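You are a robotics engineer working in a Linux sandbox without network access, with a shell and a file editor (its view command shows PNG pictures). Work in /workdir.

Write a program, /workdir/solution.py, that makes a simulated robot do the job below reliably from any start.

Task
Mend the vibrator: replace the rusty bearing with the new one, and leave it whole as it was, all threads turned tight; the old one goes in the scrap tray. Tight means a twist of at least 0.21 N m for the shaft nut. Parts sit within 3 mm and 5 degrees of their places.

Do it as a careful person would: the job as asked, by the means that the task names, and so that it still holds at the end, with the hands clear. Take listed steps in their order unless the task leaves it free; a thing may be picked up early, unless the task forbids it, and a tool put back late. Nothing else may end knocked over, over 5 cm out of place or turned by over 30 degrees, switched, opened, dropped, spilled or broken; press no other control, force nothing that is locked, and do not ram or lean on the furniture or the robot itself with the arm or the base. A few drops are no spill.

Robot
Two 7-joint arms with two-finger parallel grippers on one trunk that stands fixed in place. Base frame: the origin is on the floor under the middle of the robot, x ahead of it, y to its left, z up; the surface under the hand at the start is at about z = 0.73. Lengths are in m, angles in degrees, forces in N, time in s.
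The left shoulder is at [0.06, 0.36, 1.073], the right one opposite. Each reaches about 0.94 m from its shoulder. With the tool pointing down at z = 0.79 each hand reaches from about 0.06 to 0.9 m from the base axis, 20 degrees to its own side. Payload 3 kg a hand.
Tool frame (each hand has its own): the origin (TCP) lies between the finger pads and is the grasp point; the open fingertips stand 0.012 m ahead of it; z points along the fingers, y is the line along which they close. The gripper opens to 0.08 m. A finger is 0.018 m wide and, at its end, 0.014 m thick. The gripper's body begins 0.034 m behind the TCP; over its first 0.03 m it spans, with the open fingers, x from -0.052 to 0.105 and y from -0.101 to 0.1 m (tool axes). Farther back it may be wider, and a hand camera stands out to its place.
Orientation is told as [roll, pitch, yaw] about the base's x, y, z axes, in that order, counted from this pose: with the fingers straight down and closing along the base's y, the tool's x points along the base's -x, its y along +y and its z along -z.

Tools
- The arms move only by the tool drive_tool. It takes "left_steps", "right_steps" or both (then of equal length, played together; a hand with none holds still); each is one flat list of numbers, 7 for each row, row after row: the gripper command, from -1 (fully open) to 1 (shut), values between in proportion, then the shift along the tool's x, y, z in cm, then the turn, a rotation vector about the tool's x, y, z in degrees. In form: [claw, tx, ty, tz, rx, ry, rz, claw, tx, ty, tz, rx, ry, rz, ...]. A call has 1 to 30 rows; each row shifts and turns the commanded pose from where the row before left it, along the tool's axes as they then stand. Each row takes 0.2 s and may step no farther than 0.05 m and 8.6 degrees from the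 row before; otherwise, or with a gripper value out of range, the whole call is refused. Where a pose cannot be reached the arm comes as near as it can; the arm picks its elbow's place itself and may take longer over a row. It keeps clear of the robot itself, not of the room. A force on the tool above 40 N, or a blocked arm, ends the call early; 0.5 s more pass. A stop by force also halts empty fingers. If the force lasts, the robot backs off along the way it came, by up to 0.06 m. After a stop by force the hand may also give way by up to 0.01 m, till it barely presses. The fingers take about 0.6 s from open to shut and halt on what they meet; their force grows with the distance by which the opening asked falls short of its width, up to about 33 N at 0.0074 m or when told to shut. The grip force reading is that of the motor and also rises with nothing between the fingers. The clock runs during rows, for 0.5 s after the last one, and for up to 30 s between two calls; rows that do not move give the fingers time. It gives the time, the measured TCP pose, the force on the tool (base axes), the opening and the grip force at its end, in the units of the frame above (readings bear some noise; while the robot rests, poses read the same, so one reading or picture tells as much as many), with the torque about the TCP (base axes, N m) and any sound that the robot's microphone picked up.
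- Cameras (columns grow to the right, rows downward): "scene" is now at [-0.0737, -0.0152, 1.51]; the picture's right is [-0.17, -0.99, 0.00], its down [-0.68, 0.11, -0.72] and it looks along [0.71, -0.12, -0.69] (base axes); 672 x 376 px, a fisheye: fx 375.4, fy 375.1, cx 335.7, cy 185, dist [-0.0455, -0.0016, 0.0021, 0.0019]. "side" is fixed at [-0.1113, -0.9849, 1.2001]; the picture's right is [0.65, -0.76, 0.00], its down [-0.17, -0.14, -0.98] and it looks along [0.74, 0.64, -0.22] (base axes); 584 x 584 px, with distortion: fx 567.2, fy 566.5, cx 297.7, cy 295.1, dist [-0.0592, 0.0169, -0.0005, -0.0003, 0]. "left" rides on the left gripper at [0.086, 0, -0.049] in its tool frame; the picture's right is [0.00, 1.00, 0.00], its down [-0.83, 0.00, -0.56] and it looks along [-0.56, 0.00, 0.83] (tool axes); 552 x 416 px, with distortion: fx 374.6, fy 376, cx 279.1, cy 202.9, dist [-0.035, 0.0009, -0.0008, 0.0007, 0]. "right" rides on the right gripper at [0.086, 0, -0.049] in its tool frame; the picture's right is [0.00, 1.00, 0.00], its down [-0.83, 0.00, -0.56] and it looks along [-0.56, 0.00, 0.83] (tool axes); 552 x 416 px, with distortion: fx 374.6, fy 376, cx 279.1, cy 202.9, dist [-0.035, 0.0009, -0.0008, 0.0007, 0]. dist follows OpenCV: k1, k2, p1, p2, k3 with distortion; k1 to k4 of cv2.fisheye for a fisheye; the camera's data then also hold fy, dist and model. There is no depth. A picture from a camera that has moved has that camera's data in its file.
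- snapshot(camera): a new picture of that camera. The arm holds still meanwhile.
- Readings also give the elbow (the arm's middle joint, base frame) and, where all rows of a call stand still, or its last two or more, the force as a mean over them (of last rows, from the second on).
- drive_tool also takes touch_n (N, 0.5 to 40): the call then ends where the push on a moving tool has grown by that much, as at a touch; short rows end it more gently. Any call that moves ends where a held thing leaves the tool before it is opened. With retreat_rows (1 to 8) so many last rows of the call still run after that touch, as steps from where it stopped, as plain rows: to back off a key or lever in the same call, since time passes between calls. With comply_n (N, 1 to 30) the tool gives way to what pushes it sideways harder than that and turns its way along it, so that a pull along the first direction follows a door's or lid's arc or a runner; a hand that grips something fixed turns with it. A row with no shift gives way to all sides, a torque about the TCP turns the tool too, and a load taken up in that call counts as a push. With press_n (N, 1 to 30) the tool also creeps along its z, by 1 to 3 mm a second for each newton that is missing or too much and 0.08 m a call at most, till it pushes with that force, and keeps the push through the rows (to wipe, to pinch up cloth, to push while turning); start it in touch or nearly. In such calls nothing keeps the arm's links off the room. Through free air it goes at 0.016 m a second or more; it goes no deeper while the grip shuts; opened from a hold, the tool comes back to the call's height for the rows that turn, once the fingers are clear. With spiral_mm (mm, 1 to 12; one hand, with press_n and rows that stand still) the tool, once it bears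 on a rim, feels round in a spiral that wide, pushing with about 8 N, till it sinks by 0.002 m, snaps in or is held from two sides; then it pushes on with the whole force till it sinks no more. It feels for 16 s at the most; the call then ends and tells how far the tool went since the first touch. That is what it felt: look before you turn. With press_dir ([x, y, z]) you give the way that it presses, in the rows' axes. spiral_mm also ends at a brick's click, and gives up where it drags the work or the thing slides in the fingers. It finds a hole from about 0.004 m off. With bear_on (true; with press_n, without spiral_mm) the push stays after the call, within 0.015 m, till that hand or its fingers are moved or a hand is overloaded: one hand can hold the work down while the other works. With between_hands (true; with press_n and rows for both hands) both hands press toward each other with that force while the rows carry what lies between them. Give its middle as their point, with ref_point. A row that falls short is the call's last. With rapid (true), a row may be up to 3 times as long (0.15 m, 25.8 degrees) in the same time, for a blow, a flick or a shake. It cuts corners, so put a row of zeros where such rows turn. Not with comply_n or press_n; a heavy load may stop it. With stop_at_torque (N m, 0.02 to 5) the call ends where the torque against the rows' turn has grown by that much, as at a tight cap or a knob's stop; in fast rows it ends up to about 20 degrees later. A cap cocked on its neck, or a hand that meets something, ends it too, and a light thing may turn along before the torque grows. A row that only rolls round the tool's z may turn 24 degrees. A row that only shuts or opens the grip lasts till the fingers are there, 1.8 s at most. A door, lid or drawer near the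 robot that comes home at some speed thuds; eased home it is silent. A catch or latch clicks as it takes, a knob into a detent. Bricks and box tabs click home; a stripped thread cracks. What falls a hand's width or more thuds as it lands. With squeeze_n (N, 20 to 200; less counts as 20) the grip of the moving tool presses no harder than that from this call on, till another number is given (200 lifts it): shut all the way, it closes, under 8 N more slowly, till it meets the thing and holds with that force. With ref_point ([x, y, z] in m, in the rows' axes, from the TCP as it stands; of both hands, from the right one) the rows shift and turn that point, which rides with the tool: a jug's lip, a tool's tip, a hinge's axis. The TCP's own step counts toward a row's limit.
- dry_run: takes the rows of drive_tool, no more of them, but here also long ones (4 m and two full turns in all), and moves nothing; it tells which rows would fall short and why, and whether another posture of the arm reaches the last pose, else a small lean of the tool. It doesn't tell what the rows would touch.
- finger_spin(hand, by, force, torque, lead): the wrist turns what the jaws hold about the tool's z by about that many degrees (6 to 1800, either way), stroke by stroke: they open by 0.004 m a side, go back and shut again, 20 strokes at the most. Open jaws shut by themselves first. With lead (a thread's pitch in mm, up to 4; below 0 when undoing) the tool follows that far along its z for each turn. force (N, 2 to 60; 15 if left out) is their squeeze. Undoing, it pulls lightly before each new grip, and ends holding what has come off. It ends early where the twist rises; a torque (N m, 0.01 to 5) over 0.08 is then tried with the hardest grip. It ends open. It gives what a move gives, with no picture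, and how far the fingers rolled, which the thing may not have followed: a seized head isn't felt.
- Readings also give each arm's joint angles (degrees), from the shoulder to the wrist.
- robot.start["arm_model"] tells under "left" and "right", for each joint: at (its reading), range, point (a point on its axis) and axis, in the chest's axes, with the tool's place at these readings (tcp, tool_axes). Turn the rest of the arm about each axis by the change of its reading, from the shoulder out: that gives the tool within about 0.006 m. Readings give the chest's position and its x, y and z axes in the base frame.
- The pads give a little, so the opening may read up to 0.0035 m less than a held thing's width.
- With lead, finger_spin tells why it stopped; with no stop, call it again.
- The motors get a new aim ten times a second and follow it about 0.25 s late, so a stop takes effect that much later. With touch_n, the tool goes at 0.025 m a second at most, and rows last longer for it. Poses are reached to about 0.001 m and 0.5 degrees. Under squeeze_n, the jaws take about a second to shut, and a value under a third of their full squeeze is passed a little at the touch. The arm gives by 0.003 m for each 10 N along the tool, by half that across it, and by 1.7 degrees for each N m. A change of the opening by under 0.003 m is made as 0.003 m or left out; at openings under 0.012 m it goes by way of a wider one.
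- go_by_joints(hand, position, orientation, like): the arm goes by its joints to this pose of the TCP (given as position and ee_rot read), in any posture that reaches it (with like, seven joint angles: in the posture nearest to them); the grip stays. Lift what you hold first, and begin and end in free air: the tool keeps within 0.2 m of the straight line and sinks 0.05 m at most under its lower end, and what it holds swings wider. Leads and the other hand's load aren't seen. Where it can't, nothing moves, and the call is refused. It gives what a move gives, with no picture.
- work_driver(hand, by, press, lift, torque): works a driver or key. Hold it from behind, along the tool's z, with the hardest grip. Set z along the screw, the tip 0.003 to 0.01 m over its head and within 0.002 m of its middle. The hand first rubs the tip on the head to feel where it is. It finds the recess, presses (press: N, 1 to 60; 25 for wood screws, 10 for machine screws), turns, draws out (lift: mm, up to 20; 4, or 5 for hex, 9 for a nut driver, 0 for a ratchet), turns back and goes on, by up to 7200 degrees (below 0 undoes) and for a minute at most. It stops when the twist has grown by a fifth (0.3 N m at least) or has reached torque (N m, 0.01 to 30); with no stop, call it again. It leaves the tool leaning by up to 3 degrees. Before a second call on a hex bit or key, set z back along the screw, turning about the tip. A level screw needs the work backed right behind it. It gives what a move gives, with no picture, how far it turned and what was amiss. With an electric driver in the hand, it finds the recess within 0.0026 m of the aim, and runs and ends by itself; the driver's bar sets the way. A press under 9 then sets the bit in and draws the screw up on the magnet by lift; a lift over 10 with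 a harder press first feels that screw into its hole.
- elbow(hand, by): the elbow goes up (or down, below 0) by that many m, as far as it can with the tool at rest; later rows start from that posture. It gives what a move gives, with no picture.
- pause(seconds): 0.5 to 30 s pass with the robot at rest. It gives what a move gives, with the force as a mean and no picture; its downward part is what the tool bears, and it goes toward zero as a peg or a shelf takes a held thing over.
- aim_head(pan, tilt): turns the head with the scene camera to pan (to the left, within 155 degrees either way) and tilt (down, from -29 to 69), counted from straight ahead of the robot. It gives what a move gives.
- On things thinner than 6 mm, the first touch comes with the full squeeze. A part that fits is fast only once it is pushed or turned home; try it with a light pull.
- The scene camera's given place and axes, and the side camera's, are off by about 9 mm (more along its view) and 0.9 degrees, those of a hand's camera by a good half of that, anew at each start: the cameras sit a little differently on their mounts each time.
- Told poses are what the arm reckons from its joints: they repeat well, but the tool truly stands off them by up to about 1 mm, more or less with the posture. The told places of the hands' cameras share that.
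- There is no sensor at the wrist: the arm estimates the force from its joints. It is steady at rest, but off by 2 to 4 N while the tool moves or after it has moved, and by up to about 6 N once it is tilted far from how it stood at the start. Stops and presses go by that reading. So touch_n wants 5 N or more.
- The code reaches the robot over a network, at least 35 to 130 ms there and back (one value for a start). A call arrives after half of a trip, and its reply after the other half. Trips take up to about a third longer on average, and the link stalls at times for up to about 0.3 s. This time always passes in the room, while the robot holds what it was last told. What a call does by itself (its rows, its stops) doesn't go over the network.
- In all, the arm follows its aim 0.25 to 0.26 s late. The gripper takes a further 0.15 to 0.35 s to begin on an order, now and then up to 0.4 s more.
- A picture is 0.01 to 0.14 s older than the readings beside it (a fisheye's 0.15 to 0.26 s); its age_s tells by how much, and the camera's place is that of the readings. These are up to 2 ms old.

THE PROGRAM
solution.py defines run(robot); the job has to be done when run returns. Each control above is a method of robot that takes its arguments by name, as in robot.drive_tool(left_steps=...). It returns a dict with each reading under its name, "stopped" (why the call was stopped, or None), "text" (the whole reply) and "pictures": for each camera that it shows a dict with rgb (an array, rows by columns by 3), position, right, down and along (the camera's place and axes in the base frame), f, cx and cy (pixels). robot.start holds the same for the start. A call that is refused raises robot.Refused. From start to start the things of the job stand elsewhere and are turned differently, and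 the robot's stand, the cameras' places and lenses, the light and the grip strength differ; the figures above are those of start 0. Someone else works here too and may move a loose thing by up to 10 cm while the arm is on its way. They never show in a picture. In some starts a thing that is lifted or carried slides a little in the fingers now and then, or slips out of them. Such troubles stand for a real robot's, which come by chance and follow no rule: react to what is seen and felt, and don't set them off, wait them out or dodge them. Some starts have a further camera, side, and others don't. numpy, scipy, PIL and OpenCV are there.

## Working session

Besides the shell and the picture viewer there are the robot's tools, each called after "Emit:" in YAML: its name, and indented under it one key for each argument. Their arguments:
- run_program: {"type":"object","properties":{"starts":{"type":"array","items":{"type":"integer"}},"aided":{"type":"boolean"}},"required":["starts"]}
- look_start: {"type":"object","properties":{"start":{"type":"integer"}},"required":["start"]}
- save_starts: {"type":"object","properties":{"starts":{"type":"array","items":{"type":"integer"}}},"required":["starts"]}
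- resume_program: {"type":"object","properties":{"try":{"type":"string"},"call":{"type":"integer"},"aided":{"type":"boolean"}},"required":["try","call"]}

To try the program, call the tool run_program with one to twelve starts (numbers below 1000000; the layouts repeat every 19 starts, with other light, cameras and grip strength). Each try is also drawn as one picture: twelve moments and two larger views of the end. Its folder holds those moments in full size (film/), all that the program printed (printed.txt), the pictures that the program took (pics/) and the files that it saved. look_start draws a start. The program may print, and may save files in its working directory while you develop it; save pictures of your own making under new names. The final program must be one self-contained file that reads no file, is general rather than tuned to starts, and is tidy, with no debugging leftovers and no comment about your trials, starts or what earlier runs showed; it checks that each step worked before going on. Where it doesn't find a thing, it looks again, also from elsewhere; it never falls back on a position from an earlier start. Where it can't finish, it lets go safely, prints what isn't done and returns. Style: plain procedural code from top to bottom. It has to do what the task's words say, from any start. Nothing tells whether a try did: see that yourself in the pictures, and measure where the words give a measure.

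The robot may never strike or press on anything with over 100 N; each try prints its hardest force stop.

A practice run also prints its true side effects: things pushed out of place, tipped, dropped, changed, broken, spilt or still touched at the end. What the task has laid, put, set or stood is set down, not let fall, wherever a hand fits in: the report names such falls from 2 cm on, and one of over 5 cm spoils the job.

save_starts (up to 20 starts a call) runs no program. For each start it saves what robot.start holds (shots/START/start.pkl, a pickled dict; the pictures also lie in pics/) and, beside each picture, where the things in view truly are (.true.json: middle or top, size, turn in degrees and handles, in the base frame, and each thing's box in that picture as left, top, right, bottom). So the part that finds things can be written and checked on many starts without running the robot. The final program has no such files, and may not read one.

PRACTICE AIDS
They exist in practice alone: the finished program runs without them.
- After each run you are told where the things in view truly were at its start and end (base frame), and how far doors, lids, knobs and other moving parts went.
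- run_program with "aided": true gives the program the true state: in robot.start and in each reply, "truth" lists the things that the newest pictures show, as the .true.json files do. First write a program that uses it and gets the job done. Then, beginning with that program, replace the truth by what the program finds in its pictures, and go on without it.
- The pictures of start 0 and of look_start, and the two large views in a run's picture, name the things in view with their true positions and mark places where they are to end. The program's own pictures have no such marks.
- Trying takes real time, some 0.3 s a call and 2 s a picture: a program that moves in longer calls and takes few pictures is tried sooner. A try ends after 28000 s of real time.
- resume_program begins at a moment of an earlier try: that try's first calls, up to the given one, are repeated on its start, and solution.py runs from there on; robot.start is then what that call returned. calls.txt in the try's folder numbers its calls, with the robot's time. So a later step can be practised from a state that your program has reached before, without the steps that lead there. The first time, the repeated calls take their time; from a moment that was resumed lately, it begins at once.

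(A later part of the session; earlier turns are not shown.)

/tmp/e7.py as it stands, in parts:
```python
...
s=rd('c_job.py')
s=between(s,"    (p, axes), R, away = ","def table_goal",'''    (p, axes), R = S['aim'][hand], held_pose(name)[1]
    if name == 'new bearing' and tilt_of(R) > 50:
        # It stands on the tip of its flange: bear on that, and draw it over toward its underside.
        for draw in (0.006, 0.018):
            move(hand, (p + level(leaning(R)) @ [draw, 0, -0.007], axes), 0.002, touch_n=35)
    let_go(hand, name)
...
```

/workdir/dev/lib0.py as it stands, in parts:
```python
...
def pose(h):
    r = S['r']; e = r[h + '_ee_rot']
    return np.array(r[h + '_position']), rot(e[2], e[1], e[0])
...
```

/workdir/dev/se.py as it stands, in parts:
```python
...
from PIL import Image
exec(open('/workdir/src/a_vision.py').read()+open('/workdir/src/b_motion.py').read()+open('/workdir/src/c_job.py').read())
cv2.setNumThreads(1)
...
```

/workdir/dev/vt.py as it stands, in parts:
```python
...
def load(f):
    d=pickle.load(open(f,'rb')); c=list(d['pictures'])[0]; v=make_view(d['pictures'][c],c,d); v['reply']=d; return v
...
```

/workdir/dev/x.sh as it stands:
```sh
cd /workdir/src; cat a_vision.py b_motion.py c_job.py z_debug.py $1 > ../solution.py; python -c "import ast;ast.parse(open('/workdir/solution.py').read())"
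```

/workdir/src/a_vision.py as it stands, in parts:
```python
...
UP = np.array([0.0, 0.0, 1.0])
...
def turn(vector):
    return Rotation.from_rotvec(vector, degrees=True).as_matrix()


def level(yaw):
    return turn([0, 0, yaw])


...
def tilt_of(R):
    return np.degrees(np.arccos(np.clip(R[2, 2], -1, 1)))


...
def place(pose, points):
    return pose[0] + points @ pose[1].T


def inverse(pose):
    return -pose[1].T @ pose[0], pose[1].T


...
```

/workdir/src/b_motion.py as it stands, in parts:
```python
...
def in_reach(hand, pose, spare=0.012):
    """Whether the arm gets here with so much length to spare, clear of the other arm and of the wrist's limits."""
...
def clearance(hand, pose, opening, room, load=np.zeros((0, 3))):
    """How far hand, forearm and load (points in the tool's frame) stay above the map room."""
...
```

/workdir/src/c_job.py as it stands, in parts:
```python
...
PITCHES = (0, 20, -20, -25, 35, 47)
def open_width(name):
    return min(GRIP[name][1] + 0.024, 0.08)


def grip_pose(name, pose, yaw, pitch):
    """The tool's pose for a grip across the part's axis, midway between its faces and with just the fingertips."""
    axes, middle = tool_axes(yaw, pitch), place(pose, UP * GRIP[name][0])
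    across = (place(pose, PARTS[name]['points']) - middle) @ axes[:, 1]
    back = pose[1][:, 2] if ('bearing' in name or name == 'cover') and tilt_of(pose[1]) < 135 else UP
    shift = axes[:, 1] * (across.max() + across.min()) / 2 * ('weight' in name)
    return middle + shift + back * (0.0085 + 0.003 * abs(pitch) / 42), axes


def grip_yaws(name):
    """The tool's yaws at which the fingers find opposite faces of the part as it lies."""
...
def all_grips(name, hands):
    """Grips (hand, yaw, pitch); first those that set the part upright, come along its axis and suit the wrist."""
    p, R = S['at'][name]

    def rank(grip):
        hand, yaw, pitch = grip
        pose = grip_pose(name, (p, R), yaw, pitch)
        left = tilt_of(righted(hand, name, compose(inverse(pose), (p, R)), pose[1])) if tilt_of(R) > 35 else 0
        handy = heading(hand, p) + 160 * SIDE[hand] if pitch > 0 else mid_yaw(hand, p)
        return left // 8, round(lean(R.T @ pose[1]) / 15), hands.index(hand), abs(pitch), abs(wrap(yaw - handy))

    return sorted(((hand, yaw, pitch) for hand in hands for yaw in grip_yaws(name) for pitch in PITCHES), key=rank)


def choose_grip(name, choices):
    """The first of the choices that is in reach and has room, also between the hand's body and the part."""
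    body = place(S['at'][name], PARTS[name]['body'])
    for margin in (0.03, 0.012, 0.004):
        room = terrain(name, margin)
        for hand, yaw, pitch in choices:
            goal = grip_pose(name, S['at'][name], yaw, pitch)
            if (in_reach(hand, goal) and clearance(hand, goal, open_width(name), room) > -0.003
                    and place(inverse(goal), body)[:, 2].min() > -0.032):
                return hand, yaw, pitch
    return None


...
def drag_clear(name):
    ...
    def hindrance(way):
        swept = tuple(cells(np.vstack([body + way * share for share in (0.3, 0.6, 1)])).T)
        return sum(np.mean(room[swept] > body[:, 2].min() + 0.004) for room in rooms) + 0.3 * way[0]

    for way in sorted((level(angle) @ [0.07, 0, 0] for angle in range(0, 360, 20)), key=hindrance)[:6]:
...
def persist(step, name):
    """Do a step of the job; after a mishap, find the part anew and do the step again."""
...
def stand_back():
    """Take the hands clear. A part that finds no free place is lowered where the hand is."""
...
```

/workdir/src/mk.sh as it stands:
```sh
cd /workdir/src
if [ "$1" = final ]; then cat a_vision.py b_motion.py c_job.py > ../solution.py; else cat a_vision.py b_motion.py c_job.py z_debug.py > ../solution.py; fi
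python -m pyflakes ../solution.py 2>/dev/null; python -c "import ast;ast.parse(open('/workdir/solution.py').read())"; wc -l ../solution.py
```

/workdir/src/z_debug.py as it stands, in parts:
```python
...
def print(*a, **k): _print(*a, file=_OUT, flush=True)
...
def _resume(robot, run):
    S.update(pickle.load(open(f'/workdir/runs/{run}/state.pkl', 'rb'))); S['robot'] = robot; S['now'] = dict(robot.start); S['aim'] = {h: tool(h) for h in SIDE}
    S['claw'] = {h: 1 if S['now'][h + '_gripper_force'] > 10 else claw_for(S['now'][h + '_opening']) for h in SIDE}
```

```bash
cd /workdir; cat src/z_debug.py; cat dev/drop5.py; grep -n "" runs/053_start318/calls.txt | tail -45 | cut -c1-160
```

```text
# ---- development only
import pickle, traceback, time as _time
np.set_printoptions(precision=4, suppress=True, linewidth=200)
_print = print; _OUT = open('trace.txt', 'w')
def print(*a, **k): _print(*a, file=_OUT, flush=True)
_LOG = []; _N = [0]; _T = {}
_call, _believe, _check_hold, _fit_mount, _run = call, believe, check_hold, fit_mount, run
def _fmt(pose): return f"{(pose[0] * 1000).round(1).tolist()} yaw {yaw_of(pose[1]):.1f} tilt {tilt_of(pose[1]):.1f}"
def _dump():
    pickle.dump(_LOG, open('log.pkl', 'wb'))
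def call(control, **arguments):
    import sys
    r = _call(control, **arguments); _N[0] += 1
    fr = sys._getframe(1); names = []
    while fr and len(names) < 4:
        n = fr.f_code.co_name
        if n not in ('drive', 'inner', 'call'): names.append(n)
        fr = fr.f_back
    head = f"#{_N[0]} [{S['now']['time_s']:.0f}] {'<'.join(names)}"
    if control == 'drive_tool':
        h = 'left' if 'left_steps' in arguments else 'right'
        opt = {k: v for k, v in arguments.items() if 'steps' not in k}
        ex = [l for l in r['text'].split('\n') if not l.startswith(('time_s', 'left_', 'right_', 'chest', 'head pan', 'stop')) and 'joints allow' not in l]
        st = (r['stopped'] or '').replace('the commanded pose', '')[:150]
        if 'changed by as much' in st: st = 'TOUCH ' + st[11:17]
        print(head, h[0], f"n={len(arguments[h + '_steps']) // 7}", opt or '', 'p', r[h + '_position'], 'e', r[h + '_ee_rot'], 'F', r[h + '_wrist_force'], 'Mz', r[h + '_moment'][2], 'o', r[h + '_opening'], 'g', r[h + '_gripper_force'], st, *ex)
    elif control == 'snapshot':
        c = arguments['camera']; print(head, 'PIC', c)
        _LOG.append(dict(n=_N[0], camera=c, now={k: v for k, v in S['now'].items() if k not in ('pictures', 'arm_model')}, picture={k: v for k, v in r['pictures'][c].items() if k != 'rgb'}, mount=dict(S['mount']), white=dict(S['white']), at=dict(S['at']), held=dict(S['held']), stack=list(S['stack']), axis=S.get('axis'), who=names, finds=[]))
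        for t in r.get('truth') or []:
            if t['name'] == 'leaflet': continue
            cc = t.get('centre', t.get('top')); key = (t['name'], tuple(cc), t['yaw'], t.get('tilt'))
            if key not in _T: _T[key] = 1; print('        T', t['name'], cc, t['yaw'], t.get('tilt'))
    else: print(head, control, arguments if control != 'dry_run' else '', r['text'][-300:] if control in ('dry_run', 'finger_spin') else '')
    return r
def believe(name, fits, least):
    out = _believe(name, fits, least); fits = sorted(fits, key=lambda r: -r[1]); far = []
    for p, q in fits:
        if all(np.linalg.norm(p[0] - o[0]) > 0.008 or tilt_of(p[1].T @ o[1]) > 20 for o, _ in far): far.append((p, q))
    print('      find', name, ' | '.join(f'{_fmt(p)} q {q:.2f}' for p, q in far[:2 if len(fits) > 6 else 1]), [round(q, 2) for _, q in far[1:5]], 'NONE' if out is None else '' if np.allclose(out[0], fits[0][0][0]) else 'TAKEN ' + _fmt(out))
    if _LOG: _LOG[-1]['finds'].append((name, fits, out))
    return out
def check_hold(hand, name):
    before = S['held'][name][1]; ok = _check_hold(hand, name); out = S['held'][name][1]; d = compose(inverse(before), out)
    print('      held', name, _fmt(compose(tool(hand), out)), '' if ok else 'UNCLEAR', 'change', _fmt(d)); return ok
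def fit_mount(hand, views, centre):
    told = S['mount'][hand]; out = _fit_mount(hand, views, centre); d = compose(inverse(told), S['mount'][hand])
    print('      mount', hand, f'{out * 1000:.2f}', (d[0] * 1000).round(1), Rotation.from_matrix(d[1]).as_rotvec(degrees=True).round(2)); return out
_tighten, _weights_turned, _press_home, _glance = tighten, weights_turned, press_home, glance
def tighten(hand):
    _tighten(hand); print('TIGHT', S['now'][hand + '_opening'], S['now'][hand + '_moment'][2], S['now'][hand + '_gripper_force'])
def weights_turned():
    out = _weights_turned(); print('WEIGHT', out.round(1), [t['yaw'] for t in S['now'].get('truth') or [] if 'moon' in t['name']]); return out
def press_home(hand, z):
    _press_home(hand, z); print('COVER', S['heard'])
def glance():
    before = dict(S['at']); _glance()
    for k in before:
        if before[k] is not S['at'][k]: print('MOVED', k, before[k][0].round(3), S['at'][k][0].round(3))
_put_on = put_on
def put_on(name):
    _put_on(name); print('HOME', name, ((S['at'][name][0] - S['home'][name][0]) * 1000).round(1))
def _trace(name):
    f = globals()[name]
    def inner(*a, **k):
        print('==', name, [x for x in a if isinstance(x, (str, int, float, np.floating))])
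        return f(*a, **k)
    inner.__name__ = name
    globals()[name] = inner
for _n in ('take_off', 'put_on', 'scrap', 'restage', 'locate', 'pick_up', 'set_down', 'make_safe', 'search', 'drag_clear', 'tip_over', 'true_up'): _trace(_n)
def run(robot):
    try: _run(robot)
    except Exception: print(traceback.format_exc()[-700:])
    finally:
        _dump(); pickle.dump({k: v for k, v in S.items() if k not in ('robot', 'now')}, open('state.pkl', 'wb'))
        print('END', S['now']['time_s'], 'calls', _N[0], 'pics', len(_LOG), 'cpu', round(_time.process_time()))
def _resume(robot, run):
    S.update(pickle.load(open(f'/workdir/runs/{run}/state.pkl', 'rb'))); S['robot'] = robot; S['now'] = dict(robot.start); S['aim'] = {h: tool(h) for h in SIDE}
    S['claw'] = {h: 1 if S['now'][h + '_gripper_force'] > 10 else claw_for(S['now'][h + '_opening']) for h in SIDE}

import random, sys as _sys
_persist, _lift_off, _check_hold2 = persist, lift_off, check_hold
_D = {'left': 0, 'p': 0.8, 'only': None, 'n': 1}
def _drop(hand, name):
    if _D['left'] > 0 and random.random() < _D['p'] and (not _D['only'] or name in _D['only']):
        _D['left'] -= 1
        r = random.uniform(0.004, 0.03); way = level(random.uniform(0, 360)) @ [r, 0, 0]
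        move(hand, (S['aim'][hand][0] + way, S['aim'][hand][1]))
        print('DROP', name, f"r={r:.3f}", held_pose(name)[0].round(3))
        jaws(hand, open_width(name)); drive(hand, still(hand, 2))
        raise RuntimeError('induced')
def lift_off(name):
    _lift_off(name)
    try: _drop(S['hand'], name)
    except RuntimeError:
        S['stack'].append(name); raise
def check_hold(hand, name):
    if _sys._getframe(1).f_code.co_name == 'thread_on': _drop(hand, name)
    return _check_hold2(hand, name)
def persist(step, name):
    _D['left'] = _D['n']
    out = _persist(step, name); print('DONE', step.__name__, name); return out
_run0 = _run
def _run(robot):
    random.seed(int(abs(robot.start['right_position'][0]) * 1e4) + 1)
    _run0(robot)
_D.update(only=['cover'], p=1)
_survey = survey
def survey():
    _survey(); S['home']['old bearing'] = seat_of('old bearing')
    for k in range(4):
        persist(take_off, 'cover'); persist(put_on, 'cover')
    raise LookupError('test over')
160:160 461.5 s snapshot
161:161 463.9 s drive_tool
162:162 464.0 s snapshot
163:163 475.5 s drive_tool
164:164 475.6 s snapshot
165:165 478.1 s drive_tool
166:166 478.2 s snapshot
167:167 480.6 s drive_tool
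168:168 480.7 s snapshot
169:169 510.8 s snapshot
170:170 514.8 s drive_tool
171:171 518.2 s drive_tool
172:172 521.9 s drive_tool
173:173 522.0 s snapshot
174:174 524.5 s drive_tool
175:175 524.6 s snapshot
176:176 527.1 s drive_tool
177:177 527.2 s snapshot
178:178 538.0 s drive_tool
179:179 538.1 s snapshot
180:180 540.6 s drive_tool
181:181 540.7 s snapshot
182:182 543.1 s drive_tool
183:183 543.2 s snapshot
184:184 571.0 s snapshot
185:185 575.2 s drive_tool
186:186 578.7 s drive_tool
187:187 582.4 s drive_tool
188:188 582.5 s snapshot
189:189 584.9 s drive_tool
190:190 585.0 s snapshot
191:191 587.5 s drive_tool
192:192 587.6 s snapshot
193:193 598.9 s drive_tool
194:194 599.0 s snapshot
195:195 601.5 s drive_tool
196:196 601.6 s snapshot
197:197 604.1 s drive_tool
198:198 604.2 s snapshot
199:199 634.3 s snapshot
200:200 638.3 s drive_tool
201:201 641.7 s drive_tool
202:202 646.0 s drive_tool
203:203 647.0 s drive_tool
204:204 649.1 s go_by_joints
```

```bash
cd /workdir; cat > dev/res1.py <<'E'

def _run(robot):
    _resume(robot, '053_start318')
    try:
        persist(put_on, 'cover'); print('DONE')
    except LookupError as e: print('GIVE UP', e)
    stand_back()
E
sh dev/x.sh /workdir/dev/res1.py
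```

```text
(no output)
```

Emit:
resume_program:
  try: "053_start318"
  call: 204
  aided: true

```text
start 318: the program ran to its end; ended at 1052 s after 88 calls; force stops 7, the hardest at 43 N; side effects: none; picture: runs/054_start318/film.png
truly, at the start (base frame, m): new bearing middle [0.626, 0.087, 0.74], turned -18.0 degrees; weight cover middle [0.73, -0.15, 0.867], turned -90.0 degrees; scrap tray top [0.78, 0.067, 0.734], turned -89.0 degrees
truly, at the end (base frame, m): new bearing middle [0.626, 0.087, 0.74], turned -18.0 degrees; half-moon weight middle [0.718, -0.15, 0.855], turned -90.0 degrees; half-moon weight middle [0.718, -0.15, 0.867], turned -90.0 degrees; shaft nut middle [0.73, -0.15, 0.881], turned -89.0 degrees; weight cover middle [0.607, -0.548, 0.781], turned -42.0 degrees; rusty bearing middle [0.73, -0.15, 0.827], turned -90.0 degrees; scrap tray top [0.78, 0.067, 0.734], turned -89.0 degrees
```

```bash
cd /workdir; ls runs | tail -3; cut -c1-230 runs/054_start318/trace.txt | grep -v "PIC\|follow<travel<search" | head -120
```

```text
053_start317
053_start318
054_start318
        T new bearing [0.626, 0.087, 0.74] -18.0 0
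        T half-moon weight [0.718, -0.15, 0.855] -90.0 0
        T half-moon weight [0.718, -0.15, 0.867] -90.0 0
        T shaft nut [0.73, -0.15, 0.881] -89.0 0
        T weight cover [0.719, -0.268, 0.784] -9.0 97
        T rusty bearing [0.73, -0.15, 0.827] -90.0 0
        T scrap tray [0.78, 0.067, 0.734] -89.0 None
== put_on ['cover']
== restage ['cover']
== drag_clear ['cover']
#2 [654] follow<travel<fingertips_over<drag_clear r n=18  p [0.7179, -0.2616, 0.8747] e [0.2, 0.0, 53.4] F [0.4, 0.3, 0.8] Mz 0.13 o 0.0019 g 0.0 
#3 [657] follow<move<feel<drag_clear r n=30 {'touch_n': 8} p [0.7189, -0.2606, 0.8491] e [0.3, -0.1, 53.3] F [0.8, -0.8, 2.2] Mz 0.26 o 0.0019 g 0.0 TOUCH row 12
#4 [658] follow<move<drag_clear<restage r n=2 {'touch_n': 15} p [0.719, -0.2607, 0.8489] e [0.3, -0.2, 53.4] F [0.7, 1.3, 4.6] Mz 0.27 o 0.0019 g 0.4 
#5 [662] follow<move<sweep<drag_clear r n=16 {'touch_n': 25} p [0.7075, -0.3319, 0.8542] e [0.2, -0.4, 53.3] F [0.4, -3.2, 15.7] Mz 0.21 o 0.0018 g 0.1 
#6 [663] follow<move<sweep<drag_clear r n=3  p [0.7061, -0.3317, 0.9066] e [0.2, -0.1, 53.3] F [0.2, 0.8, 1.4] Mz 0.07 o 0.0019 g 0.0 
== locate ['cover']
== search ['cover', 0.17, 0.6]
        T weight cover [0.729, -0.329, 0.784] -18.0 150
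        T spacer collar [0.73, -0.15, 0.843] -90.0 0
      find cover [749.0, -308.5, 832.9] yaw -113.2 tilt 149.2 q 0.81 | [716.4, -341.6, 755.0] yaw 52.1 tilt 30.8 q 0.69 [np.float32(0.69), np.float32(0.42), np.float32(0.38), np.float32(0.32)] 
== tip_over ['cover']
#13 [704] follow<travel<fingertips_over<tip_over r n=15  p [0.6887, -0.3705, 0.8602] e [0.5, -0.1, 44.5] F [-0.1, -0.2, 0.5] Mz 0.1 o 0.0019 g 0.1 
#14 [706] follow<move<feel<tip_over r n=8 {'touch_n': 8} p [0.6888, -0.3702, 0.8404] e [0.5, -0.1, 44.5] F [0.1, -0.4, 0.6] Mz 0.24 o 0.0019 g 0.1 
#15 [711] follow<move<sweep<tip_over r n=22 {'touch_n': 25} p [0.7569, -0.3015, 0.8679] e [0.5, -0.1, 44.5] F [-0.1, 0.3, 0.2] Mz 0.0 o 0.0019 g 0.1 
#16 [712] follow<move<sweep<tip_over r n=3  p [0.7565, -0.3018, 0.9282] e [0.5, -0.1, 44.5] F [0.8, 0.3, 0.8] Mz 0.05 o 0.0019 g 0.1 
== locate ['cover']
== search ['cover', 0.17, 0.6]
        T weight cover [0.785, -0.3, 0.781] -45.0 90
        T scrap tray [0.78, 0.067, 0.745] -89.0 0
      find cover [824.7, -259.9, 781.4] yaw -132.1 tilt 90.3 q 0.89 | [760.7, -324.1, 780.8] yaw 47.9 tilt 89.7 q 0.68 [np.float32(0.68), np.float32(0.28), np.float64(0.27), np.float64(0.26)] 
== drag_clear ['cover']
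#23 [753] follow<travel<fingertips_over<drag_clear r n=14  p [0.7867, -0.2985, 0.8616] e [0.3, 0.0, 20.1] F [1.2, 0.5, 1.2] Mz 0.09 o 0.0019 g 0.1 
#24 [756] follow<move<feel<drag_clear r n=28 {'touch_n': 8} p [0.7869, -0.2988, 0.8424] e [0.3, 0.0, 20.1] F [0.4, 1.3, 1.7] Mz 0.21 o 0.0019 g 0.0 TOUCH row 9 
#25 [757] follow<move<drag_clear<restage r n=2 {'touch_n': 15} p [0.7871, -0.2989, 0.8424] e [0.3, -0.1, 20.0] F [-0.8, 0.6, 4.6] Mz 0.22 o 0.0019 g 0.1 
#26 [760] follow<move<sweep<drag_clear r n=16 {'touch_n': 25} p [0.802, -0.3675, 0.8492] e [0.4, -0.9, 20.0] F [2.1, -0.2, 14.8] Mz 0.15 o 0.0016 g 0.1 
#27 [762] follow<move<sweep<drag_clear r n=3  p [0.7988, -0.3685, 0.8993] e [0.3, -0.1, 20.1] F [-0.2, 0.3, 0.2] Mz 0.18 o 0.0019 g 0.1 
== locate ['cover']
== search ['cover', 0.17, 0.6]
        T weight cover [0.806, -0.305, 0.781] -47.0 90
      find cover [847.3, -266.3, 781.6] yaw -134.1 tilt 90.5 q 0.92 | [781.5, -328.7, 780.8] yaw 41.6 tilt 89.5 q 0.70 [np.float32(0.7), np.float32(0.3), np.float32(0.29), np.float32(0.28)] 
== drag_clear ['cover']
#34 [803] follow<travel<fingertips_over<drag_clear r n=10  p [0.809, -0.3029, 0.864] e [0.2, -0.1, 34.5] F [0.5, 0.3, 0.3] Mz 0.06 o 0.0019 g 0.0 
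#35 [806] follow<move<feel<drag_clear r n=28 {'touch_n': 8} p [0.8094, -0.3034, 0.8435] e [0.2, -0.1, 34.5] F [1.1, 0.2, 0.4] Mz 0.21 o 0.0019 g 0.1 TOUCH row 10
#36 [807] follow<move<drag_clear<restage r n=2 {'touch_n': 15} p [0.8094, -0.3035, 0.8425] e [0.2, -0.2, 34.5] F [1.5, -0.1, 2.2] Mz 0.19 o 0.0019 g 0.4 
#37 [811] follow<move<sweep<drag_clear r n=15 {'touch_n': 25} p [0.7755, -0.365, 0.8492] e [0.1, -0.6, 34.5] F [-1.4, -0.8, 15.2] Mz 0.12 o 0.0018 g 0.1 
#38 [812] follow<move<sweep<drag_clear r n=3  p [0.7739, -0.3643, 0.9019] e [0.2, -0.1, 34.5] F [0.3, -0.1, 1.2] Mz 0.0 o 0.0019 g 0.1 
== locate ['cover']
== search ['cover', 0.17, 0.6]
        T weight cover [0.735, -0.401, 0.784] 37.0 150
      find cover [718.5, -423.5, 833.4] yaw 48.2 tilt 150.4 q 0.86 | [744.9, -387.4, 754.5] yaw -119.4 tilt 29.6 q 0.70 [np.float32(0.7), np.float32(0.53), np.float32(0.4), np.float32(0.36)] 
== tip_over ['cover']
#45 [852] follow<travel<fingertips_over<tip_over r n=9  p [0.7685, -0.3552, 0.8616] e [0.1, -0.1, 45.7] F [0.3, 0.1, -0.7] Mz 0.07 o 0.0019 g 0.0 
#46 [855] follow<move<feel<tip_over r n=8 {'touch_n': 8} p [0.7688, -0.3551, 0.8412] e [0.1, -0.1, 45.6] F [-0.7, 0.0, 0.3] Mz 0.25 o 0.0019 g 0.1 
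#47 [860] follow<move<sweep<tip_over r n=22 {'touch_n': 25} p [0.7119, -0.4344, 0.8693] e [0.1, -0.1, 45.6] F [1.0, 1.2, -1.3] Mz 0.11 o 0.0019 g 0.1 
#48 [861] follow<move<sweep<tip_over r n=3  p [0.7114, -0.4351, 0.9285] e [0.1, -0.1, 45.6] F [0.3, -0.6, -0.6] Mz 0.01 o 0.0019 g 0.1 
== locate ['cover']
== search ['cover', 0.17, 0.6]
        T weight cover [0.686, -0.454, 0.781] -41.0 90
      find cover [649.1, -496.8, 780.0] yaw 44.9 tilt 89.1 q 0.76 | [709.2, -428.8, 781.5] yaw -129.3 tilt 90.9 q 0.63 [np.float32(0.63), np.float32(0.25), np.float64(0.24), np.float32(0.24)] 
== drag_clear ['cover']
#55 [902] follow<travel<fingertips_over<drag_clear r n=14  p [0.6847, -0.4589, 0.8635] e [0.0, -0.1, 36.5] F [-0.3, -0.1, -0.3] Mz 0.24 o 0.0019 g 0.0 
#56 [905] follow<move<feel<drag_clear r n=28 {'touch_n': 8} p [0.6852, -0.4593, 0.8424] e [0.1, -0.1, 36.5] F [0.2, 1.1, 0.2] Mz 0.13 o 0.0019 g 0.1 TOUCH row 10
#57 [906] follow<move<drag_clear<restage r n=2 {'touch_n': 15} p [0.6848, -0.4589, 0.8424] e [-0.1, -0.2, 36.5] F [0.6, -0.9, 3.4] Mz 0.04 o 0.0019 g 0.3 
#58 [910] follow<move<sweep<drag_clear r n=16 {'touch_n': 25} p [0.6145, -0.4581, 0.8421] e [-0.1, -0.2, 36.6] F [1.8, 1.1, 4.3] Mz 0.2 o 0.0019 g 0.1 
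#59 [911] follow<move<sweep<drag_clear r n=3  p [0.6135, -0.459, 0.9002] e [0.0, -0.1, 36.5] F [0.1, 1.1, 0.2] Mz 0.05 o 0.0019 g 0.1 
== locate ['cover']
== search ['cover', 0.17, 0.6]
        T weight cover [0.658, -0.483, 0.781] -41.0 90
      find cover [621.7, -525.3, 779.6] yaw 44.5 tilt 89.0 q 0.77 | [681.1, -457.1, 781.5] yaw -144.3 tilt 91.0 q 0.64 [np.float32(0.64), np.float32(0.3), np.float32(0.3), np.float32(0.28)] 
== drag_clear ['cover']
#66 [951] follow<travel<fingertips_over<drag_clear r n=13  p [0.6547, -0.4847, 0.8638] e [0.1, 0.1, 33.4] F [0.6, 0.4, 0.8] Mz 0.16 o 0.0019 g 0.1 
#67 [954] follow<move<feel<drag_clear r n=28 {'touch_n': 8} p [0.6554, -0.4852, 0.8424] e [0.1, 0.1, 33.4] F [1.0, -0.2, 0.4] Mz 0.08 o 0.0019 g 0.0 TOUCH row 10
#68 [955] follow<move<drag_clear<restage r n=2 {'touch_n': 15} p [0.6555, -0.4853, 0.8424] e [0.1, 0.0, 33.4] F [0.0, -0.4, 4.2] Mz 0.09 o 0.0019 g 0.0 
#69 [959] follow<move<sweep<drag_clear r n=16 {'touch_n': 25} p [0.5863, -0.4845, 0.842] e [-0.1, -0.1, 33.5] F [2.2, 1.2, 4.9] Mz 0.17 o 0.0018 g 0.0 
#70 [960] follow<move<sweep<drag_clear r n=3  p [0.5851, -0.4861, 0.9004] e [0.1, 0.1, 33.4] F [0.3, -0.1, -0.1] Mz -0.15 o 0.0019 g 0.1 
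== locate ['cover']
== search ['cover', 0.17, 0.6]
        T weight cover [0.629, -0.514, 0.781] -41.0 90
      find cover [592.5, -556.2, 779.6] yaw 48.8 tilt 89.0 q 0.77 | [652.1, -488.0, 781.2] yaw -129.9 tilt 91.0 q 0.63 [np.float32(0.63), np.float32(0.3), np.float32(0.29), np.float32(0.28)] 
== drag_clear ['cover']
#77 [1001] follow<travel<fingertips_over<drag_clear r n=14  p [0.6274, -0.5165, 0.8638] e [0.3, -0.1, 29.6] F [0.0, 0.0, 0.6] Mz 0.22 o 0.0019 g 0.1 
#78 [1004] follow<move<feel<drag_clear r n=28 {'touch_n': 8} p [0.6278, -0.5169, 0.8423] e [0.1, -0.2, 29.7] F [-0.4, 0.5, 0.2] Mz 0.17 o 0.0019 g 0.1 TOUCH row 10
#79 [1005] follow<move<drag_clear<restage r n=2 {'touch_n': 15} p [0.6281, -0.5169, 0.8423] e [0.1, -0.2, 29.7] F [-1.4, 0.7, 4.4] Mz 0.17 o 0.0019 g 0.1 
#80 [1008] follow<move<sweep<drag_clear r n=15 {'touch_n': 25} p [0.5587, -0.5157, 0.8422] e [0.0, -0.3, 29.8] F [1.9, 2.1, 4.3] Mz 0.12 o 0.0018 g 0.0 
#81 [1010] follow<move<sweep<drag_clear r n=3  p [0.5577, -0.517, 0.9005] e [0.1, -0.2, 29.7] F [0.0, -0.5, 0.4] Mz 0.0 o 0.0019 g 0.0 
== locate ['cover']
== search ['cover', 0.17, 0.6]
        T weight cover [0.607, -0.548, 0.781] -42.0 90
      find cover [569.6, -590.2, 779.6] yaw 49.2 tilt 89.0 q 0.80 | [630.6, -522.9, 781.0] yaw -136.4 tilt 91.0 q 0.67 [np.float32(0.67), np.float32(0.3), np.float32(0.27), np.float32(0.27)] 
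GIVE UP the cover cannot be set upright
== make_safe []
#88 [1052] follow<travel<park<stand_back r n=21  p [0.4209, -0.5615, 1.1136] e [0.2, 0.1, -28.5] F [0.4, 0.1, 0.1] Mz 0.04 o 0.0019 g 0.0 
END 1052.0 calls 88 pics 25 cpu 280
```

```bash
cd /workdir; sh src/mk.sh final; cat > dev/cov.py <<'E'
import sys, pickle; sys.path.insert(0,'/workdir')
import numpy as np, solution as s
S=s.S; S.update(pickle.load(open('/workdir/runs/054_start318/state.pkl','rb')))
S['now']={'chest position':[0,0,1.073]}
print('axis',S['axis'],S['main'])
def cover(P):
    s.PITCHES=P; tot=[]
    for x,y in ((0.45,-0.2),(0.55,-0.35),(0.6,-0.1),(0.62,-0.5),(0.72,-0.33),(0.785,-0.3),(0.5,0.0)):
        row=''
        for a in range(0,360,20):
            R=s.level(a)@s.turn([0,90,0]); p=np.array([x,y,s.TABLE+0.0498])-0.045*R[:,2]
            S['at']['cover']=(p,R)
            ch=[(h,yaw,pi) for h in s.SIDE for yaw in s.grip_yaws('cover') for pi in P]
            g=s.choose_grip('cover',ch); row+='.' if g is None else '+' if g[2]>0 else '-'; tot.append(g is not None)
        print(x,y,row)
    print(P,np.mean(tot))
cover((0,20,-20,-25,35,47)); cover((0,20,-20,-25,35,-36,47))
E
time python dev/cov.py
```

```text
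1655 ../solution.py
axis [ 0.72969613 -0.14964299  0.80975698] right
0.45 -0.2 .++..+++++++..++..
0.55 -0.35 ....++++++...++...
0.6 -0.1 ...+.++++++++.....
0.62 -0.5 ...++++.....++....
0.72 -0.33 .............++...
0.785 -0.3 .............+....
0.5 0.0 ..++..+++++++..++.
(0, 20, -20, -25, 35, 47) 0.38095238095238093
0.45 -0.2 .++--+++++++..++..
0.55 -0.35 ....++++++.--++...
0.6 -0.1 ...+.+++++++--....
0.62 -0.5 ...++++...--++....
0.72 -0.33 ...........--++...
0.785 -0.3 ...........--+....
0.5 0.0 ..++--+++++++--++.
(0, 20, -20, -25, 35, -36, 47) 0.5
real	0m9.465s
user	0m9.466s
sys	0m0.116s
```

```bash
cd /workdir; cp src/c_job.py dev/c_v8a.py; python - <<'E'
p='/workdir/src/c_job.py'
s=open(p).read()
def rep(old,new):
    global s
    assert s.count(old)==1,old
    s=s.replace(old,new)
rep("""    shift = axes[:, 1] * (across.max() + across.min()) / 2 * ('weight' in name)
""","""    shift = axes[:, 1] * (across.max() + across.min()) / 2 * ('weight' in name)
    if name == 'cover' and tilt_of(pose[1]) > 50:
        shift = UP * 0.0065
""")
rep("""    return sorted(((hand, yaw, pitch) for hand in hands for yaw in grip_yaws(name) for pitch in PITCHES), key=rank)
""","""    pitches = PITCHES + (-13, -36) if name == 'cover' and tilt_of(R) > 50 else PITCHES
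    return sorted(product(hands, grip_yaws(name), pitches), key=rank)
""")
rep("""            if (in_reach(hand, goal) and clearance(hand, goal, open_width(name), room) > -0.003
                    and place(inverse(goal), body)[:, 2].min() > -0.032):
""","""            x, _, z = place(inverse(goal), body).T
            if (in_reach(hand, goal) and clearance(hand, goal, open_width(name), room) > -0.003
                    and np.all(z > np.where(x < -0.025, -0.043, -0.032))):
""")
open(p,'w').write(s)
E
sh src/mk.sh final; sed -i '$d' dev/cov.py; echo "cover((0,20,-20,-25,35,47,-13,-36)); cover((0,20,-20,-25,35,47,-13))" >> dev/cov.py; python dev/cov.py
```

```text
1659 ../solution.py
axis [ 0.72969613 -0.14964299  0.80975698] right
0.45 -0.2 --+--+++++++.-++--
0.55 -0.35 -...++++++.--++---
0.6 -0.1 ...+-++++-++--....
0.62 -0.5 ...++++-..--++----
0.72 -0.33 ........-.---++--.
0.785 -0.3 .........----+....
0.5 0.0 ---+--+++++++--++-
(0, 20, -20, -25, 35, 47, -13, -36) 0.6825396825396826
0.45 -0.2 --+--+++++++.-++--
0.55 -0.35 -...++++++.--++---
0.6 -0.1 ...+-++++-++-.....
0.62 -0.5 ...++++-..--++----
0.72 -0.33 ........-.---++--.
0.785 -0.3 .........----+....
0.5 0.0 ---+--+++++++--++-
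(0, 20, -20, -25, 35, 47, -13) 0.6746031746031746
```

```bash
cd /workdir; python - <<'E'
p='/workdir/src/c_job.py'
s=open(p).read()
def rep(old,new):
    global s
    assert s.count(old)==1,old
    s=s.replace(old,new)
rep("PITCHES + (-13, -36) if","PITCHES + (-13,) if")
rep("""        return sum(np.mean(room[swept] > body[:, 2].min() + 0.004) for room in rooms) + 0.3 * way[0]
""","""        off_centre = np.linalg.norm((top + way)[:2] - [0.4, 0])
        return sum(np.mean(room[swept] > body[:, 2].min() + 0.004) for room in rooms) + 0.3 * off_centre
""")
open(p,'w').write(s)
E
sh dev/x.sh /workdir/dev/res1.py
```

```text
(no output)
```

Emit:
resume_program:
  try: "053_start318"
  call: 204
  aided: true

```text
start 318: the program ran to its end; ended at 1186 s after 158 calls; force stops 7, the hardest at 40 N; side effects: none; picture: runs/055_start318/film.png
truly, at the start (base frame, m): new bearing middle [0.626, 0.087, 0.74], turned -18.0 degrees; weight cover middle [0.73, -0.15, 0.867], turned -90.0 degrees; scrap tray top [0.78, 0.067, 0.734], turned -89.0 degrees
truly, at the end (base frame, m): new bearing middle [0.626, 0.087, 0.74], turned -18.0 degrees; spacer collar middle [0.73, -0.15, 0.843], turned -90.0 degrees; half-moon weight middle [0.718, -0.15, 0.855], turned -90.0 degrees; half-moon weight middle [0.718, -0.15, 0.867], turned -90.0 degrees; shaft nut middle [0.73, -0.15, 0.881], turned -89.0 degrees; weight cover middle [0.73, -0.15, 0.867], turned 5.0 degrees; rusty bearing middle [0.73, -0.15, 0.827], turned -90.0 degrees; scrap tray top [0.78, 0.067, 0.734], turned -89.0 degrees
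```

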